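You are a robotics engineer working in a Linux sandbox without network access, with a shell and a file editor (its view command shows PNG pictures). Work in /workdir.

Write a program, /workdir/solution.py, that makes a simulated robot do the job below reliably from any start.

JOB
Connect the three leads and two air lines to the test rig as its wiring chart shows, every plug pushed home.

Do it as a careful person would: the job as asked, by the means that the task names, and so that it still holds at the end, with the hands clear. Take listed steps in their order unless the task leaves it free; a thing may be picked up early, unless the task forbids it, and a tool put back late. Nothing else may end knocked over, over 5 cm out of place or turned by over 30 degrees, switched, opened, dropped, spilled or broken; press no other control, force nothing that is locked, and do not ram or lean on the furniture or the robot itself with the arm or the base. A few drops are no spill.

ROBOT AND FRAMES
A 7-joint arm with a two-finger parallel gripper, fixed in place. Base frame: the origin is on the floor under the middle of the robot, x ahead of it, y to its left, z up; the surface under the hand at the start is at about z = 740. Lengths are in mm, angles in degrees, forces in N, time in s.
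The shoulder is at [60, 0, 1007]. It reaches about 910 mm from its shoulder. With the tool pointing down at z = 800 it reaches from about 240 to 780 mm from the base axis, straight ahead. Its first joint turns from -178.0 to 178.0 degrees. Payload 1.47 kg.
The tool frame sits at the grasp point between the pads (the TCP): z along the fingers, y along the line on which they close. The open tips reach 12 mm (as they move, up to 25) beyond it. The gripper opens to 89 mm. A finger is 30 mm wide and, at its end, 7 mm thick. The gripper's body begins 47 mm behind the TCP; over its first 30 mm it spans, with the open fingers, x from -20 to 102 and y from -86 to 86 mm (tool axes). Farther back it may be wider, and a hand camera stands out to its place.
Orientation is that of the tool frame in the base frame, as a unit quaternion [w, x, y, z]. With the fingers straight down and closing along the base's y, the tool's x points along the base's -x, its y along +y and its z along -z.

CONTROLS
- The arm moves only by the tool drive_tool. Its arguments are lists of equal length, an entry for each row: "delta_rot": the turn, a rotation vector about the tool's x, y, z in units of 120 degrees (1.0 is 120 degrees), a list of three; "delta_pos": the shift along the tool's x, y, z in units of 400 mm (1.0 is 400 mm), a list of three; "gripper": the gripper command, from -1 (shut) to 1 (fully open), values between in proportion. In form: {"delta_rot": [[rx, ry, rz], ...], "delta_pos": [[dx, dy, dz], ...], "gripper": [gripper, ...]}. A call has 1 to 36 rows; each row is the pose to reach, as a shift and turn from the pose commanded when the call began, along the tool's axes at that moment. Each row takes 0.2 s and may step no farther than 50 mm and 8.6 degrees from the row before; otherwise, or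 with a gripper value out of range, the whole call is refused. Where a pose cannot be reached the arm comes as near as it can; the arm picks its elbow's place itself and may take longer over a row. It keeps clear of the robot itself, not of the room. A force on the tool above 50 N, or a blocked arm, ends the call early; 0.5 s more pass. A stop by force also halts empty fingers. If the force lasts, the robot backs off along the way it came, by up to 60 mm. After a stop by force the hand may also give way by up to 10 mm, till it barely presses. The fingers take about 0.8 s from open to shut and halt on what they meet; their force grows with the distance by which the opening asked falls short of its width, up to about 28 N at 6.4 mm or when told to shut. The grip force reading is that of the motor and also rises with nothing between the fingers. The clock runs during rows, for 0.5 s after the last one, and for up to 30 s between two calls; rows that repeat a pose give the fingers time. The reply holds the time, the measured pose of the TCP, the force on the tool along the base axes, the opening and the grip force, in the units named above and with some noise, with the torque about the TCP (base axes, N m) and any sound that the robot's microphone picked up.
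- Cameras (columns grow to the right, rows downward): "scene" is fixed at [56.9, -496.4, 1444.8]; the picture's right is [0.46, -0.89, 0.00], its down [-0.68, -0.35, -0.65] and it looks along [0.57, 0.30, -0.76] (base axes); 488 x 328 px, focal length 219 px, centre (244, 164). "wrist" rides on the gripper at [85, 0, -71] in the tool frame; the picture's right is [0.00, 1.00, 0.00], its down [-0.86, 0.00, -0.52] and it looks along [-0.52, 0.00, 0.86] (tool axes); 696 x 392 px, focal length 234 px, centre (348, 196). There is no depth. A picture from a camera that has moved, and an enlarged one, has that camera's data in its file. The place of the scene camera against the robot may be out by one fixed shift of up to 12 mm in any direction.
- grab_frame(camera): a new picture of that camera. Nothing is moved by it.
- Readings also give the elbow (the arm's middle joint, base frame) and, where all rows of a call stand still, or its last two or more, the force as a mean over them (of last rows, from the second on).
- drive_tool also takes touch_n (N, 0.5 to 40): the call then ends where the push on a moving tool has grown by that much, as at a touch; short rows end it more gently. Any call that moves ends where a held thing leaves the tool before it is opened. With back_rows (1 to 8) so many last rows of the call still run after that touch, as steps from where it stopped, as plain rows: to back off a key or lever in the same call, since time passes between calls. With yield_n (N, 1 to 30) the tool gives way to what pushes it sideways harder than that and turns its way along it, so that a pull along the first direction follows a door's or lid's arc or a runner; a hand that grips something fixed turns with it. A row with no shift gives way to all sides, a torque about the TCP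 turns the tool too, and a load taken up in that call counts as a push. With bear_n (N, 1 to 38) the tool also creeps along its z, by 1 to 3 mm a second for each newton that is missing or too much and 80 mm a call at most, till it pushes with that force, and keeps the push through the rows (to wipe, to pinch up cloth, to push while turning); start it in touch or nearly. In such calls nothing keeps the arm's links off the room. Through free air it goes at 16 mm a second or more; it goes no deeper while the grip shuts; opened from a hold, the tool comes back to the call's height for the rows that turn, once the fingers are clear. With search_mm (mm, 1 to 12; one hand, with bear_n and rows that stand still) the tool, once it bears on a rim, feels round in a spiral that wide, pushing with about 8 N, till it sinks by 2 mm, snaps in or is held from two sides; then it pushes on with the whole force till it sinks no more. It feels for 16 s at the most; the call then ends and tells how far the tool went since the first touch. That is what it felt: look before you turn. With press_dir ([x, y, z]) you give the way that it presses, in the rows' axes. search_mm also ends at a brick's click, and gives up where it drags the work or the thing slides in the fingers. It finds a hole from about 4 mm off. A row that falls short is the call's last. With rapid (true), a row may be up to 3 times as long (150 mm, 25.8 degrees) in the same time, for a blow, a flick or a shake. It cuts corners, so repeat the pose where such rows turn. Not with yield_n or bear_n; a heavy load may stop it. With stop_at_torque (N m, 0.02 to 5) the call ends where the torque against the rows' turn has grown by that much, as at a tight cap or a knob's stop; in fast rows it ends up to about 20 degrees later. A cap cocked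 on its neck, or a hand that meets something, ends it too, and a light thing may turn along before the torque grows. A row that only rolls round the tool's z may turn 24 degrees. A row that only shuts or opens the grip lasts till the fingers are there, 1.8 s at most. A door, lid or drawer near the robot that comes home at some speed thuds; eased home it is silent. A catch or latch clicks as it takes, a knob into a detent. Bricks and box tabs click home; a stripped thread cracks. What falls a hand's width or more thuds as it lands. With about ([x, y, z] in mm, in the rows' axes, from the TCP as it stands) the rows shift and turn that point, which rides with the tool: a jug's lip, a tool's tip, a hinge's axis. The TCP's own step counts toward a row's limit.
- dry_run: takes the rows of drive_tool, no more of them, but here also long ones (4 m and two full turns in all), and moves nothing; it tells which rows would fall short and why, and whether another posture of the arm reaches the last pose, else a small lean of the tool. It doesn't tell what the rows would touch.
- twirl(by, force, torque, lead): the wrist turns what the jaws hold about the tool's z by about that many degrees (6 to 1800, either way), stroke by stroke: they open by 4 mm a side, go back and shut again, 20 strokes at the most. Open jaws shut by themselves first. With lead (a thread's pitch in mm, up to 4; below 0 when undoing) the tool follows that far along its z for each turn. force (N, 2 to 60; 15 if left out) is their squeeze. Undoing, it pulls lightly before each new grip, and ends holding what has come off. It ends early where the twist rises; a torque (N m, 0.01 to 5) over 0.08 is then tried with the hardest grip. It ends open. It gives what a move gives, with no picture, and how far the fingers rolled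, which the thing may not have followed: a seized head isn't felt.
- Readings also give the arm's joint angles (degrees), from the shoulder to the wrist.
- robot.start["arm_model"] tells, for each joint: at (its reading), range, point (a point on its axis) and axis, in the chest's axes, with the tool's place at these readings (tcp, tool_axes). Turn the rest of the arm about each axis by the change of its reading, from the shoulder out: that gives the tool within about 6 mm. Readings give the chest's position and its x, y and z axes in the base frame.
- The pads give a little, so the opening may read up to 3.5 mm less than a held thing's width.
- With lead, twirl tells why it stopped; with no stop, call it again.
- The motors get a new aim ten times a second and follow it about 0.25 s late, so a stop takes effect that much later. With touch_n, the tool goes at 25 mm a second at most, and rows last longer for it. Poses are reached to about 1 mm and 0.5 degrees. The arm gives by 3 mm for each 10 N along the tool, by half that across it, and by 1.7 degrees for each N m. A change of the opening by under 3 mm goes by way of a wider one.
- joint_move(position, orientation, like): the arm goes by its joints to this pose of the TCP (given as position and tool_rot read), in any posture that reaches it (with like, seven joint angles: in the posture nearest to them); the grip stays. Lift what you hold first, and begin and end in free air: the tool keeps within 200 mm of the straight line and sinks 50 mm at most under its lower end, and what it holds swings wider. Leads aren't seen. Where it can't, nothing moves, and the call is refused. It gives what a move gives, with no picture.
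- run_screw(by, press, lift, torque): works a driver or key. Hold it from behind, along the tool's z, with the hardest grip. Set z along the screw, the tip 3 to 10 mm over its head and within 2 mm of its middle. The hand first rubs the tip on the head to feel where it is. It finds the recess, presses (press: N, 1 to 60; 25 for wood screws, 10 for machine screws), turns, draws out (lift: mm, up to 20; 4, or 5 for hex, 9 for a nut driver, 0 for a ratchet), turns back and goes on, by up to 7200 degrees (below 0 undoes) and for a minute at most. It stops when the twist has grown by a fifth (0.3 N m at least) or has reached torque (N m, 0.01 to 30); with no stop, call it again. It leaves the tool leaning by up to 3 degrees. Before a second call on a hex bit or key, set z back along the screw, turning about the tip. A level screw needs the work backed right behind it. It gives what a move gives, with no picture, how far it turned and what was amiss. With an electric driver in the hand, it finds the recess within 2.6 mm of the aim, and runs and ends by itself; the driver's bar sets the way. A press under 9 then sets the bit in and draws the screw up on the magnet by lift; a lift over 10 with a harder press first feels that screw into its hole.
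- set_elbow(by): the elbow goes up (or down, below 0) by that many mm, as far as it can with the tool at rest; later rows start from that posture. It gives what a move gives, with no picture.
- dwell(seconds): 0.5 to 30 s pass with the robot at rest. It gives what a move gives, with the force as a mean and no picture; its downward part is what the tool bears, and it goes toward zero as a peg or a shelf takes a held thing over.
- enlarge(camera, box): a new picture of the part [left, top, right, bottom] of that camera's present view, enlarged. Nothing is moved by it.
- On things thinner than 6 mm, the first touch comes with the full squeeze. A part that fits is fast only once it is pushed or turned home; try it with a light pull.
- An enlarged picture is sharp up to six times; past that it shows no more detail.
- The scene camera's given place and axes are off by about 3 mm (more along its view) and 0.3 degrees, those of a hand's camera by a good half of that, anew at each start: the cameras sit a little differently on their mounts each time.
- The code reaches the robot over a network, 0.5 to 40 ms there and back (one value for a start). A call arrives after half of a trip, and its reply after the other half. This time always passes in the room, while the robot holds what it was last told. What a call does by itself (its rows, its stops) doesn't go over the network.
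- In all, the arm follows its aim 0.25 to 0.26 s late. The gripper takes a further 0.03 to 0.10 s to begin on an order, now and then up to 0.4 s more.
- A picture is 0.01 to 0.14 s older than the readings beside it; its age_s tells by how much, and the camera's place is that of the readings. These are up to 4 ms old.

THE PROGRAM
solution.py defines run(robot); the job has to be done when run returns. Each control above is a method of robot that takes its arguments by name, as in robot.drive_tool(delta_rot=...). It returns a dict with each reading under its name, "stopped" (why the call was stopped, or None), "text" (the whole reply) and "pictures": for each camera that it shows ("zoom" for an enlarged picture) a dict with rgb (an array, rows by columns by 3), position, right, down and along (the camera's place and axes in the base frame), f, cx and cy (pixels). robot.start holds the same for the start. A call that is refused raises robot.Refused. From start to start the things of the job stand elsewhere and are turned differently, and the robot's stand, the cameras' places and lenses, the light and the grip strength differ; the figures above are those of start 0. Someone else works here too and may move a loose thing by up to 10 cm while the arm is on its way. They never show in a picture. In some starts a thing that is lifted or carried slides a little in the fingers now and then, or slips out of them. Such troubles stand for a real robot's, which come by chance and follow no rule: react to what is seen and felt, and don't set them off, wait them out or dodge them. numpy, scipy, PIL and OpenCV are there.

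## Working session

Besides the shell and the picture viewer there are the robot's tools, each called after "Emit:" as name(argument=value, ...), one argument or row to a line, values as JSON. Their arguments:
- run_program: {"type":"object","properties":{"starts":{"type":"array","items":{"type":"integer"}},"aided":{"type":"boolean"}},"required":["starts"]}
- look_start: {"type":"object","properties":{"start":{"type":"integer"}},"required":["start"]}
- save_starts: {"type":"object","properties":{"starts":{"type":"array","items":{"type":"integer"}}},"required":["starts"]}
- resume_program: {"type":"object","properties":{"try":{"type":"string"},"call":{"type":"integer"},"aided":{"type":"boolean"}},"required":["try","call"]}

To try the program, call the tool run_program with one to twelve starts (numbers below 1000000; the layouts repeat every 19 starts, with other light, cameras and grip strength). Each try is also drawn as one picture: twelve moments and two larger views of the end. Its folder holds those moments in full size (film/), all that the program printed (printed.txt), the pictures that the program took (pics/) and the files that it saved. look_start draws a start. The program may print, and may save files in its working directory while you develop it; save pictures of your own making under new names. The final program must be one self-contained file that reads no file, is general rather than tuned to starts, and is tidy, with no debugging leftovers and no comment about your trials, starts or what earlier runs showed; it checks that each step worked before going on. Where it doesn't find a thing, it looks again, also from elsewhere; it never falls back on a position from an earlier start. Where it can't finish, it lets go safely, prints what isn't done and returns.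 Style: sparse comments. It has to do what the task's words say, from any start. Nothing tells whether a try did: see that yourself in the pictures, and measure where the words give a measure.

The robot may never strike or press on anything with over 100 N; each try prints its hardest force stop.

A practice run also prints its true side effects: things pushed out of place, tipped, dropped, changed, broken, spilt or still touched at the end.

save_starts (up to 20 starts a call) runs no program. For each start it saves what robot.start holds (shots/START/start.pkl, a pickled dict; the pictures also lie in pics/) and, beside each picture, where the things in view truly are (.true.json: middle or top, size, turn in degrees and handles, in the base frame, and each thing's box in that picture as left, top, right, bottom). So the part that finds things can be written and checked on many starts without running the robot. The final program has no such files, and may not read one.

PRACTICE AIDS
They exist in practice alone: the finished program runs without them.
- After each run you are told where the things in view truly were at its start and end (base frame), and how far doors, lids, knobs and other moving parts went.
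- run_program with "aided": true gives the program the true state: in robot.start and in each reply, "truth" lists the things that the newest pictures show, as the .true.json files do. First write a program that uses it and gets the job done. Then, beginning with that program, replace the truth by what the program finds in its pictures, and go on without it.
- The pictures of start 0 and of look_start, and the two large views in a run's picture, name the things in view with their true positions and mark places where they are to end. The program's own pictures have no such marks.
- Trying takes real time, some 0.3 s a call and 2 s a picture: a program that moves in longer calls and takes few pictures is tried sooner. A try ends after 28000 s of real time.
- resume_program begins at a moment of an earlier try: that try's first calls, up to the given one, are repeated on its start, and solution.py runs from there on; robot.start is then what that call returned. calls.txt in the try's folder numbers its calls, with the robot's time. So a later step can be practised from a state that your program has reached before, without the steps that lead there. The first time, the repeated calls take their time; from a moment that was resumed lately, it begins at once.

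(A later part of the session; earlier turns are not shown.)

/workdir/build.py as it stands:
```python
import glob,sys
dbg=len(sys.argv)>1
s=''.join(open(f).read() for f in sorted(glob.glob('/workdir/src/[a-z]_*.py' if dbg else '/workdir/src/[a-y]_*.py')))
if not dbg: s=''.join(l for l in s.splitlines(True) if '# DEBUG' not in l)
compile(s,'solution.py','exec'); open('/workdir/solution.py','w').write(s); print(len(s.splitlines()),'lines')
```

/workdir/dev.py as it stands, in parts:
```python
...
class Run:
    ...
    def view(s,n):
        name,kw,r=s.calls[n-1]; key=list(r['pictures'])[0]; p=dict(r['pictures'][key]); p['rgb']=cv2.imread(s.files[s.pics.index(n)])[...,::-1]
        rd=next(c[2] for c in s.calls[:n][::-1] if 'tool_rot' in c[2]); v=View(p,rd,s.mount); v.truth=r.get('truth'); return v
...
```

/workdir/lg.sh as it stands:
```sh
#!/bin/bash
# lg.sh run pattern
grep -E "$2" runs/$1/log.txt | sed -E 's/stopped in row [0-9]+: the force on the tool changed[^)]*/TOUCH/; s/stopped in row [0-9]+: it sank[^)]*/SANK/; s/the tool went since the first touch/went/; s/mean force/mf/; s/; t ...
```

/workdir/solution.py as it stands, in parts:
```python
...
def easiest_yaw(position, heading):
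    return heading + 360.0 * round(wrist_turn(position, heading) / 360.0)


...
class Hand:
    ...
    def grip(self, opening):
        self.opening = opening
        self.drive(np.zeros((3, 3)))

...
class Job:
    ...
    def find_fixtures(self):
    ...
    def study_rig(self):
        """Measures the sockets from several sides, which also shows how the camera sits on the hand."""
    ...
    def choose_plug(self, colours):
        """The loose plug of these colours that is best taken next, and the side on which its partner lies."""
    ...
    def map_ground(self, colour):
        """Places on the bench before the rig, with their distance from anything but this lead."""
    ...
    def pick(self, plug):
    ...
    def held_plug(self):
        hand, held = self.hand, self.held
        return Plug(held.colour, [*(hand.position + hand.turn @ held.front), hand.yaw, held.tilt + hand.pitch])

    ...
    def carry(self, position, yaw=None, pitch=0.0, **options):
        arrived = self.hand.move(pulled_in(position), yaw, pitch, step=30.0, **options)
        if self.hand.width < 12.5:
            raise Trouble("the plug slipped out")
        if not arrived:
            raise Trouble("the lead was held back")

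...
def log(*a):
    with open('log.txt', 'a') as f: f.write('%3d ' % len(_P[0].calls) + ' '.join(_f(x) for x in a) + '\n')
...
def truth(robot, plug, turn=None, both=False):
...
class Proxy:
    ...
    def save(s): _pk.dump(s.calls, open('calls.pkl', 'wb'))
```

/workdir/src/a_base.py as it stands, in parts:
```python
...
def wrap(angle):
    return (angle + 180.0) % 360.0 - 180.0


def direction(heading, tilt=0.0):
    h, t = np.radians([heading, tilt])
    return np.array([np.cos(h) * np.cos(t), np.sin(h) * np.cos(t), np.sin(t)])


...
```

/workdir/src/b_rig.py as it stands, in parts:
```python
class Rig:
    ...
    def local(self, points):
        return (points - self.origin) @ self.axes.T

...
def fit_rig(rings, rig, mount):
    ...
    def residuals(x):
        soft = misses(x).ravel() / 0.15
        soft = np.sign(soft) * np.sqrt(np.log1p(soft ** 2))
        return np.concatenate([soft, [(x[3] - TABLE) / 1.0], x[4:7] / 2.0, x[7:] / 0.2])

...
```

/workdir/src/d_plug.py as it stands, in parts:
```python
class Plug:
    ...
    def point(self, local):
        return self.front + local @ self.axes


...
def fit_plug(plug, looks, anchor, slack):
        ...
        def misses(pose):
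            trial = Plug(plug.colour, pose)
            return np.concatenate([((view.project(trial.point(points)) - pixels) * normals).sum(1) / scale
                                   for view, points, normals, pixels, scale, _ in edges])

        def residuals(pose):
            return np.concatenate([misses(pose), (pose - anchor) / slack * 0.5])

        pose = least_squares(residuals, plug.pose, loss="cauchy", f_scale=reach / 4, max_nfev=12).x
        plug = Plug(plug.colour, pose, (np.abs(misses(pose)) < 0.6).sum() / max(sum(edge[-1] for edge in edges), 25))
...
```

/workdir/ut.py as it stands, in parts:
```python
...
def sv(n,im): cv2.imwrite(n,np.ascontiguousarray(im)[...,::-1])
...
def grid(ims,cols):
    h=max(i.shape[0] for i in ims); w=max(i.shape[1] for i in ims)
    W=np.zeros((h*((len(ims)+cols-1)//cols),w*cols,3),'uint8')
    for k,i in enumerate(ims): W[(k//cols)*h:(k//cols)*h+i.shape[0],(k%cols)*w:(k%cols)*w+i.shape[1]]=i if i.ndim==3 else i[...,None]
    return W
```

View /workdir/runs/011_start2/film.png

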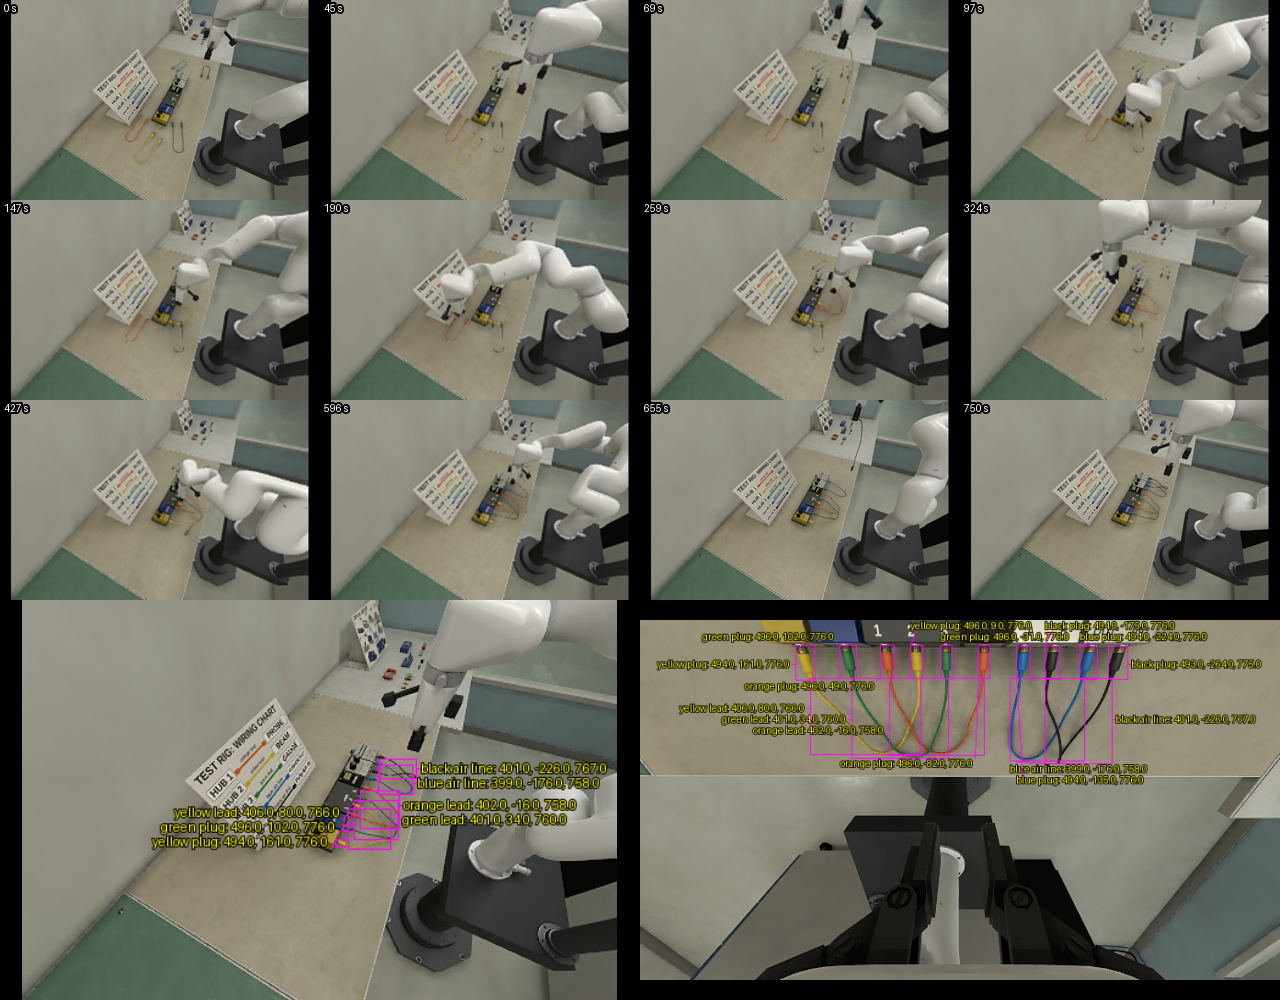

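```bash
cd /workdir; ./lg.sh 011_start1 'plug |close|push|home|pull|socket|!!|TROUBLE|plan|held' | head -22; cat > sh.py <<'E'
from dev import *
import sys
ims=[]
for a in sys.argv[2:]:
    r,n=a.split(':'); R=Run(r)
    for k in n.split(','):
        k=max(p for p in R.pics if p<=int(k)); v=R.view(k); im=np.clip(v.rgb*1.25,0,255).astype('uint8'); im=np.ascontiguousarray(im[::-1,::-1] if v.size[0]==696 and v.place[2]<1400 else im)
        im=cv2.resize(im,None,fx=0.66,fy=0.66,interpolation=cv2.INTER_AREA); cv2.putText(im,f'{r[-7:]}:{k}',(3,14),0,0.5,(255,0,255),1); ims.append(im)
sv('v/a.png',grid(ims,int(sys.argv[1])))
E
python sh.py 3 011_start2:203,208,231,236,247,249
```

```text
 25 plug orange [671. 276.5 747. ] -64.00
 27 plan ((83.90 HUB 1 [300. 114. 2.]) (54.20 PROBE [ 54. 114. 2.])) 1.00
 32 close [677.9 260. 747. -65.2 4.8] 0.96 (TRUE [-0.9 0.2 1. ] -0.82 90)
 38 held [0.4 1.3 0. ] [ 0.5 -0.1] 0.90 (TRUE [-1.4 0.3 1. ] 0.25 91) 14.10
 51 held [ 3.2 0.3 -1.1] [0.3 2.1] 0.97 (TRUE [-1.1 0. 1.3] 0.11 86) 14.10
 55 push 11.89 [-0.6 -0.4 1.7] (TOUCH)
 60 home 4.03 [-0.9 0.4 -0.5] (mf: [-8.18, 0.12, -0.05] went: [3.3, -0.2, 0.9] SANK)
 64 pull 3.50 4.05 False (mf: [3.13, 0.51, -1.68])
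 65 TROUBLE the plug did not go home (TOUCH)
 74 plug green [387.5 276.5 747. ] -120.00
 76 plan ((39.20 GAUGE [198. 114. 2.]) (68.10 HUB 3 [ 30. 132. 2.])) -1.00
 81 close [ 379. 259. 746.4 -117.4 -1. ] 0.99 (TRUE [-0.5 0.4 0.3] 0.44 90)
 87 held [-0.2 0.1 -0. ] [-0.6 -0.9] 0.98 (TRUE [ 0.5 -0.4 -0. ] 0.07 90) 13.60
 99 held [ 4.2 0.3 -2. ] [-0. 5.6] 0.92 (TRUE [ 0.7 0.1 -0.3] -0.46 90) 13.60
104 push 5.45 [ 1.8 -1.3 -0.1] (TOUCH)
105 home 0.91 [-16. -1.8 8. ] (mf: [-12.84, -1.76, 6.76] heard: snap)
111 pull 2.30 0.97 True (mf: [2.69, -0.5, -4.38])
123 socket HUB 3 [-0.4 -0.3 0. ] [-0.1 0. ] 1.00 (TRUE [-0.5 -0.7 -0. ] -0.09 91)
136 plug green [492.5 233. 747. ] 40.00
138 TROUBLE there is no room for the fingers ()
152 plug green [492.5 233. 747. ] 40.00
154 TROUBLE there is no room for the fingers ()
```

View /workdir/v/a.png

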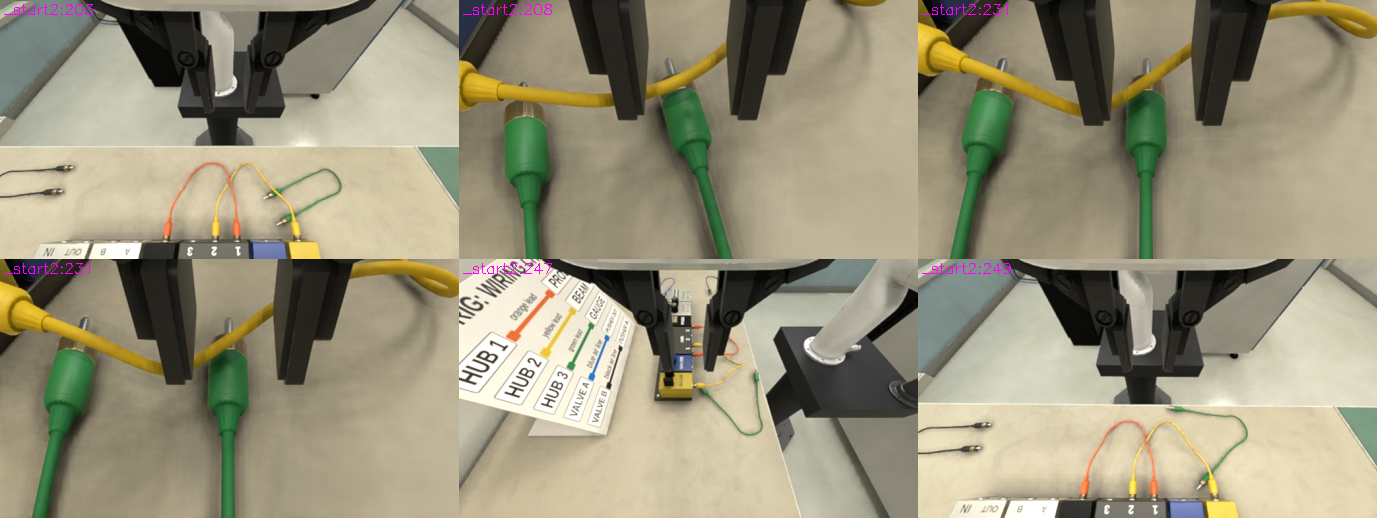

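```bash
cd /workdir
for i in 0 1 2; do grep ' rig ' runs/011_start$i/log.txt | tail -1; done; for i in 0 1; do ./lg.sh 011_start$i 'close|socket ' ; done; ./lg.sh 011_start0 'held' | cut -c1-100 | head -14; grep -h straighten runs/011_start0/log.txt | head -4
```

```text
 19 rig [457.2  61.3 740. ] -0.01 [-0.4 -0.2  0.8  0.2 -0.2 -0.1] 19 19 0.11
 19 rig [508.2 211.7 740. ] 0.09 [ 2.1 -1.8 -1.9  0.   0.   0.1] 15 13 0.05
 19 rig [507.7 160.5 740.1] -0.01 [ 0.1 -1.7 -1.1  0.  -0.1 -0. ] 19 18 0.09
 31 close [ 378. 123.2 747.3 -101.6 -0.6] 1.00 (TRUE [ 0.6 0.1 -0.4] 0.62 90)
 73 socket BEAM [ 0.1 -0.1 -0. ] [ 0.1 -0.1] 0.88 (TRUE [ 0.8 -0.3 0. ] 0.01 91)
 81 close [ 332.9 -136.3 747. -66.3 0.1] 1.00 (TRUE [0.9 0.3 0. ] 0.31 90)
114 socket HUB 2 [-0.3 -0.6 0. ] [-0.3 -0.1] 1.00 (TRUE [ 0.9 -0.3 0. ] 0.01 89)
124 close [637.2 101.5 745.9 -88.9 1.7] 0.94 (TRUE [1. 0.5 1.5] 0.94 90)
164 socket HUB 1 [-0. -0.9 0.1] [-0.1 -0.2] 1.00 (TRUE [ 0.9 -0.3 0. ] 0.01 90)
239 close [ 459.7 -435.3 747. 126.6 -0.5] 0.99 (TRUE [ 1. 0.6 -0.2] 0.39 90)
273 socket VALVE A [-0.2 0.3 -0.1] [0.1 0.1] 1.00 (TRUE [ 0.9 -0.3 0. ] 0.01 91)
283 close [ 349.1 -349.4 745.5 -45.6 -1.9] 1.00 (TRUE [-0.3 0.4 1.1] -0.38 90)
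320 socket PUSHER OUT [ 0.1 0. -0. ] [0.1 0.1] 1.00 (TRUE [ 0.9 -0.3 0. ] 0.01 91)
329 close [ 365.6 -417.2 746.5 62.3 -0.5] 0.99 (TRUE [-0.1 -0.4 0.4] -0.30 90)
371 socket VALVE B [ 0. -0.1 -0.1] [-0.1 0.1] 0.94 (TRUE [ 0.9 -0.3 0. ] 0.01 90)
381 close [ 476.4 -500.5 746. -44.8 -0.4] 0.99 (TRUE [0.5 0.7 0.9] -0.22 90)
413 socket PUSHER IN [-0.1 -0. -0.1] [0.3 0. ] 0.91 (TRUE [ 0.9 -0.3 0. ] 0.01 90)
 32 close [677.9 260. 747. -65.2 4.8] 0.96 (TRUE [-0.9 0.2 1. ] -0.82 90)
 81 close [ 379. 259. 746.4 -117.4 -1. ] 0.99 (TRUE [-0.5 0.4 0.3] 0.44 90)
123 socket HUB 3 [-0.4 -0.3 0. ] [-0.1 0. ] 1.00 (TRUE [-0.5 -0.7 -0. ] -0.09 91)
183 close [ 471.1 -258.5 747. 84.6 -1. ] 1.00 (TRUE [-0.7 -0.6 -0.3] 0.43 90)
226 socket VALVE A [-0.1 0.2 -0. ] [-0.1 0.1] 0.98 (TRUE [-0.7 -0.7 -0. ] -0.09 91)
 36 held [ 0.1 -0.3 -0.1] [-0.1 0.2] 0.84 (TRUE [-0.5 0.4 0. ] 0.03 90) 13.90
 48 held [-0. -0.2 -1.5] [-0.6 0.1] 0.89 (TRUE [ 0.2 -0.1 -0.1] -0.11 90) 13.90
 87 held [-6.2 0.3 2.6] [ 1.5 -10. ] 0.81 (TRUE [0.6 0.1 0. ] 0.01 90) 13.40
 93 held [ 0.1 -0.5 -1.3] [-1.1 -0.6] 0.97 (TRUE [ 0.3 -0.3 0.1] -0.34 89) 13.40
103 home -0.74 [-0.5 -0.6 1. ] (mf: [-5.99, -0.6, 1.53] went: [6.6, 0.3, 0.8] heard: snap SANK)
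127 held [-1.9 -0.3 2.5] [ 0.6 -0.5] 0.81 (TRUE [-0.5 -0.4 1.7] 0.22 90) 14.10
140 held [ 1.7 -0.2 0.2] [-0.1 4.7] 0.98 (TRUE [-0.2 -0.2 2.2] 0.11 90) 14.10
243 held [ 0.9 0.8 -0.7] [-0.4 0.3] 0.95 (TRUE [-1.1 -0. 0. ] 0.23 90) 13.90
256 held [ 2. 0.1 -1.8] [-0.2 4.6] 0.95 (TRUE [-0.1 -0.3 -0.4] 0.66 90) 13.90
289 held [ 0.3 -0.1 -1.7] [ 0.6 -4.9] 0.92 (TRUE [-0. -0.1 0.1] -0.61 90) 13.90
297 held [ 2. -0.2 -2.1] [-0.3 0.6] 0.92 (TRUE [ 0.7 0.1 -0.3] 0.34 90) 13.90
335 held [-24. -2. 17.2] [ -6.6 -23.8] 0.78 (TRUE [-0.3 -0.1 0. ] 0.48 90) 14.20
347 held [ 3.2 -0. -1.7] [0.1 5.9] 0.95 (TRUE [0.1 0.4 0.6] 0.00 90) 14.20
385 held [ 3.6 -0.6 -1.7] [-0. 5.2] 0.83 (TRUE [-0.1 0.5 0.8] 0.03 90) 13.80
116   straighten (85.60 -9.60 -55.40 108.40 -8.20 77.40 -57.80) (27.70 -5.30 -1.90 108.70 -0.20 76.70 -64.30)
182   straighten (-74.80 -57.00 38.50 133.50 31.80 95.80 -48.10) (-10.20 -38.70 -0.30 136.20 -0.10 82.40 -10.90)
198   straighten (-76.30 -57.40 39.40 133.10 32.90 96.40 -48.30) (-9.90 -38.20 -0.70 136.00 0.10 82.10 -10.20)
214   straighten (-75.00 -56.70 39.00 133.10 31.90 95.90 -47.40) (-9.90 -38.00 -0.20 135.70 -0.10 82.60 -10.10)
```

```bash
cd /workdir; python - <<'E'
s=open('src/d_plug.py').read()
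s=s.replace('''            return np.concatenate([misses(pose), (pose - anchor) / slack * 0.5])

        pose = least_squares(residuals, plug.pose, loss="cauchy", f_scale=reach / 4, max_nfev=12).x''','''            return np.concatenate([soften(misses(pose), reach / 4), (pose - anchor) / slack * 0.5])

        pose = least_squares(residuals, plug.pose, max_nfev=12).x''')
open('src/d_plug.py','w').write(s)
s=open('src/a_base.py').read()
s=s.replace('''def direction(''','''def soften(misses, scale):
    """Residuals in which large misses count for little."""
    return scale * np.sign(misses) * np.sqrt(np.log1p((misses / scale) ** 2))


def direction(''')
open('src/a_base.py','w').write(s)
s=open('src/b_rig.py').read()
s=s.replace('''        soft = misses(x).ravel() / 0.15
        soft = np.sign(soft) * np.sqrt(np.log1p(soft ** 2))
''','''        soft = soften(misses(x).ravel(), 0.15) / 0.15
''')
open('src/b_rig.py','w').write(s)
E
python build.py dbg; cat >> solution.py <<'E'

def run(robot):
    robot = Proxy(robot); j = Job(robot); h = j.hand
    j.find_fixtures(); j.wiring={'green':('HUB 3','GAUGE'),'black':('VALVE B','PUSHER IN')}; j.study_rig(); h.grip(24.)
    col = 'black' if int(j.rig.origin[1]+5) // 50 % 2 == 0 else 'green'
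    plug, side = j.choose_plug([col]); j.map_ground(col); j.pick(plug); j.carry(np.array([*h.position[:2],1150.]))
    yaw = easiest_yaw(j.rig.point(200,0,0), 0.)
    log('EXP', col, side)
    for toward in (side, -side):
      s0 = 100 if toward > 0 else 360
      for ds, dl, path in ((190,115,'A'),(230,115,'A'),(265,115,'A'),(190,150,'A'),(230,150,'A'),(190,130,'B'),(240,130,'B'),(190,140,'C'),(240,140,'C'),(215,140,'D')):
        j.carry(j.rig.point(s0+toward*ds, dl-60, 450), yaw); robot.dwell(seconds=1.5)
        robot.grab_frame(camera='wrist'); hang=truth(robot,j.held_plug(),None,True)
        j.carry(np.array([*h.position[:2], 1090.]))
        if path=='B': j.carry(j.rig.point(s0,160,130))
        if path=='C': j.carry(j.rig.point(s0+toward*ds*0.6,-20,250))
        if path=='D': j.carry(j.rig.point(s0,45,200))
        j.carry(j.rig.point(s0,75 if path!='D' else 45,110)); j.carry(j.rig.point(s0,37,56))
        robot.grab_frame(camera='wrist'); T=truth(robot,j.held_plug(),None,True)
        f=lambda T:[(np.round((j.rig.local(c)-[s0,0,0])*[toward,1,1]),toward*wrap(y),t) for c,y,t in T if np.linalg.norm(c-h.position)>45]
        log('EXP', 'nat' if toward==side else 'anti', ds, dl, path, 'hang', [x[0] for x in f(hang)], 'end', f(T))
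        j.carry(j.rig.point(s0,75,110))
    robot.save()
E
```

```text
1135 lines
```

Emit:
run_program(
  starts=[0,1,2],
  aided=true,
)

```text
start 0: the program ran to its end; ended at 377 s after 248 calls; force stops 0; side effects: rig green lead a is still touched; picture: runs/012_start0/film.png
truly, at the start (base frame, mm): green lead middle [329.0, 105.0, 747.0]; green plug middle [350.0, 4.0, 747.0], turned -153.0 degrees; green plug middle [399.0, 29.0, 747.0], turned -153.0 degrees; yellow lead middle [374.0, 238.0, 743.0]; yellow plug middle [327.0, 145.0, 747.0], turned 169.0 degrees; yellow plug middle [381.0, 135.0, 747.0], turned 169.0 degrees; orange lead middle [607.0, 213.0, 743.0]; orange plug middle [583.0, 112.0, 747.0], turned -178.0 degrees; orange plug middle [638.0, 114.0, 747.0], turned -178.0 degrees; black air line middle [338.0, -529.0, 743.0]; black plug middle [359.0, -430.0, 747.0], turned -28.0 degrees; black plug middle [408.0, -455.0, 747.0], turned -27.0 degrees; blue air line middle [550.0, -509.0, 743.0]; blue plug middle [469.0, -446.0, 747.0], turned 37.0 degrees; blue plug middle [513.0, -414.0, 747.0], turned 37.0 degrees
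truly, at the end (base frame, mm): green lead middle [290.0, -104.0, 779.0]; green plug middle [392.0, -39.0, 830.0], turned -90.0 degrees; green plug middle [296.0, -245.0, 747.0], turned -1.0 degrees; yellow lead middle [374.0, 238.0, 743.0]; yellow plug middle [327.0, 145.0, 747.0], turned 169.0 degrees; yellow plug middle [381.0, 135.0, 747.0], turned 169.0 degrees; orange lead middle [607.0, 213.0, 743.0]; black air line middle [338.0, -529.0, 743.0]; black plug middle [359.0, -430.0, 747.0], turned -28.0 degrees; black plug middle [408.0, -455.0, 747.0], turned -27.0 degrees; blue air line middle [550.0, -509.0, 743.0]; blue plug middle [469.0, -446.0, 747.0], turned 37.0 degrees; blue plug middle [513.0, -414.0, 747.0], turned 37.0 degrees; wiring chart middle [762.0, -219.0, 873.0], turned -108.0 degrees

start 1: the program ran to its end; ended at 368 s after 245 calls; force stops 0; side effects: rig black lead a is still touched; picture: runs/012_start1/film.png
truly, at the start (base frame, mm): green lead middle [454.0, 346.0, 744.0]; green plug middle [384.0, 270.0, 747.0], turned 153.0 degrees; green plug middle [432.0, 244.0, 747.0], turned 152.0 degrees; yellow lead middle [498.0, 410.0, 743.0]; yellow plug middle [499.0, 306.0, 747.0], turned -164.0 degrees; yellow plug middle [552.0, 322.0, 747.0], turned -164.0 degrees; orange lead middle [606.0, 352.0, 743.0]; orange plug middle [621.0, 249.0, 747.0], turned -156.0 degrees; orange plug middle [672.0, 271.0, 747.0], turned -156.0 degrees; black air line middle [337.0, -395.0, 743.0]; black plug middle [359.0, -296.0, 747.0], turned -28.0 degrees; black plug middle [408.0, -322.0, 747.0], turned -28.0 degrees; blue air line middle [488.0, -373.0, 743.0]; blue plug middle [469.0, -273.0, 747.0],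 turned -5.0 degrees; blue plug middle [524.0, -278.0, 747.0], turned -5.0 degrees
truly, at the end (base frame, mm): green lead middle [454.0, 346.0, 744.0]; green plug middle [384.0, 270.0, 747.0], turned 153.0 degrees; green plug middle [432.0, 244.0, 747.0], turned 152.0 degrees; yellow lead middle [498.0, 410.0, 743.0]; yellow plug middle [499.0, 306.0, 747.0], turned -164.0 degrees; yellow plug middle [552.0, 322.0, 747.0], turned -164.0 degrees; orange lead middle [606.0, 352.0, 743.0]; orange plug middle [621.0, 249.0, 747.0], turned -156.0 degrees; orange plug middle [672.0, 271.0, 747.0], turned -156.0 degrees; black air line middle [425.0, -87.0, 775.0]; black plug middle [440.0, -148.0, 834.0], turned -88.0 degrees; black plug middle [387.0, 26.0, 747.0], turned -162.0 degrees; blue air line middle [488.0, -373.0, 743.0]; blue plug middle [469.0, -273.0, 747.0], turned -5.0 degrees; blue plug middle [524.0, -278.0, 747.0], turned -5.0 degrees; wiring chart middle [803.0, 54.0, 873.0], turned -90.0 degrees

start 2: the program ran to its end; ended at 377 s after 245 calls; force stops 0; side effects: rig green lead a is still touched; picture: runs/012_start2/film.png
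truly, at the start (base frame, mm): green lead middle [409.0, 239.0, 743.0]; green plug middle [423.0, 136.0, 747.0], turned -157.0 degrees; green plug middle [474.0, 157.0, 747.0], turned -157.0 degrees; yellow lead middle [552.0, 377.0, 743.0]; yellow plug middle [502.0, 286.0, 747.0], turned 167.0 degrees; yellow plug middle [556.0, 273.0, 747.0], turned 167.0 degrees; orange lead middle [668.0, 304.0, 743.0]; orange plug middle [636.0, 206.0, 747.0], turned 177.0 degrees; orange plug middle [691.0, 203.0, 747.0], turned 177.0 degrees; black air line middle [397.0, -470.0, 743.0]; black plug middle [363.0, -374.0, 747.0], turned 4.0 degrees; black plug middle [418.0, -370.0, 747.0], turned 4.0 degrees; blue air line middle [624.0, -449.0, 743.0]; blue plug middle [627.0, -347.0, 747.0], turned -17.0 degrees; blue plug middle [679.0, -363.0, 747.0], turned -17.0 degrees
truly, at the end (base frame, mm): green lead middle [348.0, 23.0, 778.0]; green plug middle [442.0, 60.0, 832.0], turned -90.0 degrees; green plug middle [365.0, -102.0, 747.0], turned 176.0 degrees; yellow lead middle [552.0, 377.0, 743.0]; yellow plug middle [502.0, 286.0, 747.0], turned 167.0 degrees; yellow plug middle [556.0, 273.0, 747.0], turned 167.0 degrees; orange lead middle [668.0, 304.0, 743.0]; orange plug middle [636.0, 206.0, 747.0], turned 177.0 degrees; orange plug middle [691.0, 203.0, 747.0], turned 177.0 degrees; wiring chart middle [815.0, 75.0, 873.0], turned -90.0 degrees
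```

```bash
cd /workdir && ls && wc -l src/* && for s in 0 1 2; do ./lg.sh 012_start$s EXP 220; echo; done
```

```text
build.py
dev.py
lg.sh
lib0.py
m1.py
mont.py
pics
runs
sh.py
shots
solution.py
src
start0
t1.py
t2.py
t3.py
t4.py
t5.py
t6.py
t7.py
t8.py
ut.py
v
  171 src/a_base.py
  115 src/b_rig.py
  110 src/c_chart.py
  161 src/d_plug.py
  126 src/e_hand.py
  412 src/f_job.py
   40 src/z_debug.py
 1135 total
 35 EXP green -1.00
 47 EXP nat 190 115 A hang ([191. 44. 431.] [194. 125. 112.]) end (([241. 26. 7.] -57.00 90))
 57 EXP nat 230 115 A hang ([231. 44. 431.] [265. 88. 113.]) end (([262. 76. 7.] -67.00 90))
 67 EXP nat 265 115 A hang ([265. 46. 432.] [226. 137. 116.]) end (([199. 132. 7.] -71.00 90))
 77 EXP nat 190 150 A hang ([189. 82. 431.] [173. 152. 111.]) end (([131. 151. 7.] -64.00 90))
 87 EXP nat 230 150 A hang ([230. 81. 431.] [236. 148. 112.]) end (([207. 143. 7.] -80.00 90))
 98 EXP nat 190 130 B hang ([190. 59. 431.] [160. 117. 112.]) end (([128. 133. 7.] -36.00 90))
109 EXP nat 240 130 B hang ([240. 61. 431.] [239. 125. 111.]) end (([216. 133. 7.] -57.00 90))
120 EXP nat 190 140 C hang ([190. 71. 431.] [160. 137. 111.]) end (([154. 136. 7.] 80.00 90))
131 EXP nat 240 140 C hang ([241. 70. 430.] [246. 135. 112.]) end (([219. 132. 7.] 79.00 90))
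142 EXP nat 215 140 D hang ([215. 71. 432.] [176. 143. 115.]) end (([142. 144. 7.] 82.00 90))
152 EXP anti 190 115 A hang ([190. 43. 430.] [201. 103. 112.]) end (([166. 118. 7.] 101.00 90))
162 EXP anti 230 115 A hang ([230. 44. 431.] [208. 114. 114.]) end (([175. 125. 7.] 98.00 90))
172 EXP anti 265 115 A hang ([266. 45. 431.] [245. 113. 114.]) end (([218. 124. 7.] 103.00 90))
182 EXP anti 190 150 A hang ([191. 79. 430.] [208. 114. 112.]) end (([176. 132. 7.] 102.00 90))
192 EXP anti 230 150 A hang ([229. 80. 431.] [211. 149. 115.]) end (([177. 164. 7.] 75.00 90))
203 EXP anti 190 130 B hang ([189. 60. 431.] [192. 116. 112.]) end (([161. 134. 7.] 124.00 90))
214 EXP anti 240 130 B hang ([240. 60. 432.] [227. 121. 114.]) end (([210. 134. 7.] 115.00 90))
225 EXP anti 190 140 C hang ([188. 68. 432.] [206. 110. 114.]) end (([201. 122. 7.] 81.00 90))
236 EXP anti 240 140 C hang ([240. 69. 431.] [258. 116. 113.]) end (([241. 123. 7.] 89.00 90))
247 EXP anti 215 140 D hang ([213. 69. 432.] [270. 124. 118.]) end (([207. 160. 7.] 92.00 90))

 32 EXP black 1.00
 44 EXP nat 190 115 A hang ([190. 48. 431.] [210. 130. 127.]) end (([255. 55. 7.] -50.00 90))
 54 EXP nat 230 115 A hang ([229. 49. 431.] [187. 121. 124.]) end (([239. 51. 7.] -64.00 90))
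 64 EXP nat 265 115 A hang ([264. 44. 432.] [274. 111. 125.]) end (([253. 64. 7.] -68.00 90))
 74 EXP nat 190 150 A hang ([190. 81. 431.] [210. 142. 124.]) end (([251. 53. 7.] -67.00 90))
 84 EXP nat 230 150 A hang ([231. 81. 432.] [233. 148. 124.]) end (([258. 85. 7.] -71.00 90))
 95 EXP nat 190 130 B hang ([189. 62. 430.] [194. 125. 122.]) end (([192. 63. 7.] -46.00 90))
106 EXP nat 240 130 B hang ([239. 62. 431.] [226. 141. 124.]) end (([213. 106. 7.] -56.00 90))
117 EXP nat 190 140 C hang ([192. 72. 430.] [153. 145. 125.]) end (([178. 133. 7.] 85.00 90))
128 EXP nat 240 140 C hang ([241. 71. 430.] [222. 133. 123.]) end (([227. 137. 7.] 87.00 90))
139 EXP nat 215 140 D hang ([216. 73. 431.] [196. 136. 124.]) end (([183. 132. 7.] 83.00 90))
149 EXP anti 190 115 A hang ([189. 51. 430.] [208. 107. 124.]) end (([156. 121. 7.] 88.00 90))
159 EXP anti 230 115 A hang ([231. 49. 431.] [208. 105. 126.]) end (([205. 102. 7.] 108.00 90))
169 EXP anti 265 115 A hang ([262. 47. 430.] [228. 113. 127.]) end (([206. 113. 7.] 104.00 90))
179 EXP anti 190 150 A hang ([191. 81. 430.] [143. 156. 130.]) end (([151. 157. 7.] 85.00 90))
189 EXP anti 230 150 A hang ([230. 81. 432.] [223. 140. 126.]) end (([205. 149. 7.] 99.00 90))
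200 EXP anti 190 130 B hang ([190. 62. 432.] [134. 110. 132.]) end (([142. 135. 7.] 120.00 90))
211 EXP anti 240 130 B hang ([239. 62. 433.] [233. 123. 126.]) end (([212. 133. 7.] 114.00 92))
222 EXP anti 190 140 C hang ([189. 72. 432.] [135. 132. 132.]) end (([193. 192. 7.] -136.00 90))
233 EXP anti 240 140 C hang ([242. 69. 431.] [257. 112. 125.]) end (([224. 84. 7.] -98.00 90))
244 EXP anti 215 140 D hang ([212. 71. 431.] [207. 130. 124.]) end (([177. 115. 7.] 78.00 90))

 33 EXP green -1.00
 44 EXP nat 190 115 A hang ([190. 46. 430.] [193. 96. 114.]) end (([226. 22. 7.] -52.00 90))
 54 EXP nat 230 115 A hang ([230. 46. 431.] [233. 105. 114.]) end (([259. 80. 7.] -59.00 90))
 64 EXP nat 265 115 A hang ([264. 44. 431.] [234. 126. 117.]) end (([258. 93. 7.] -70.00 90))
 74 EXP nat 190 150 A hang ([190. 80. 430.] [166. 154. 115.]) end (([259. 67. 7.] -67.00 90))
 84 EXP nat 230 150 A hang ([229. 82. 431.] [217. 167. 116.]) end (([265. 127. 7.] -82.00 90))
 95 EXP nat 190 130 B hang ([192. 60. 429.] [200. 122. 113.]) end (([210. 94. 7.] -47.00 90))
106 EXP nat 240 130 B hang ([240. 62. 431.] [213. 154. 118.]) end (([195. 147. 7.] -58.00 90))
117 EXP nat 190 140 C hang ([190. 71. 431.] [148. 124. 117.]) end (([134. 123. 7.] 79.00 90))
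128 EXP nat 240 140 C hang ([240. 71. 431.] [253. 153. 118.]) end (([234. 143. 7.] 81.00 90))
139 EXP nat 215 140 D hang ([216. 72. 430.] [170. 136. 119.]) end (([155. 141. 7.] 84.00 90))
149 EXP anti 190 115 A hang ([190. 47. 431.] [214. 106. 117.]) end (([204. 121. 7.] 101.00 90))
159 EXP anti 230 115 A hang ([231. 48. 430.] [256. 98. 116.]) end (([227. 107. 7.] 108.00 90))
169 EXP anti 265 115 A hang ([266. 46. 430.] [304. 99. 118.]) end (([244. 122. 7.] 103.00 90))
179 EXP anti 190 150 A hang ([192. 82. 430.] [135. 156. 123.]) end (([133. 161. 7.] -105.00 90))
189 EXP anti 230 150 A hang ([229. 83. 431.] [231. 134. 117.]) end (([219. 132. 7.] 106.00 90))
200 EXP anti 190 130 B hang ([191. 62. 430.] [245. 106. 120.]) end (([207. 139. 7.] 117.00 90))
211 EXP anti 240 130 B hang ([239. 61. 431.] [194. 119. 122.]) end (([188. 136. 7.] 115.00 91))
222 EXP anti 190 140 C hang ([190. 71. 430.] [218. 116. 117.]) end (([193. 137. 7.] -103.00 90))
233 EXP anti 240 140 C hang ([241. 71. 431.] [266. 118. 117.]) end (([238. 127. 7.] 90.00 90))
244 EXP anti 215 140 D hang ([215. 73. 430.] [152. 143. 125.]) end (([163. 142. 7.] 89.00 90))
```

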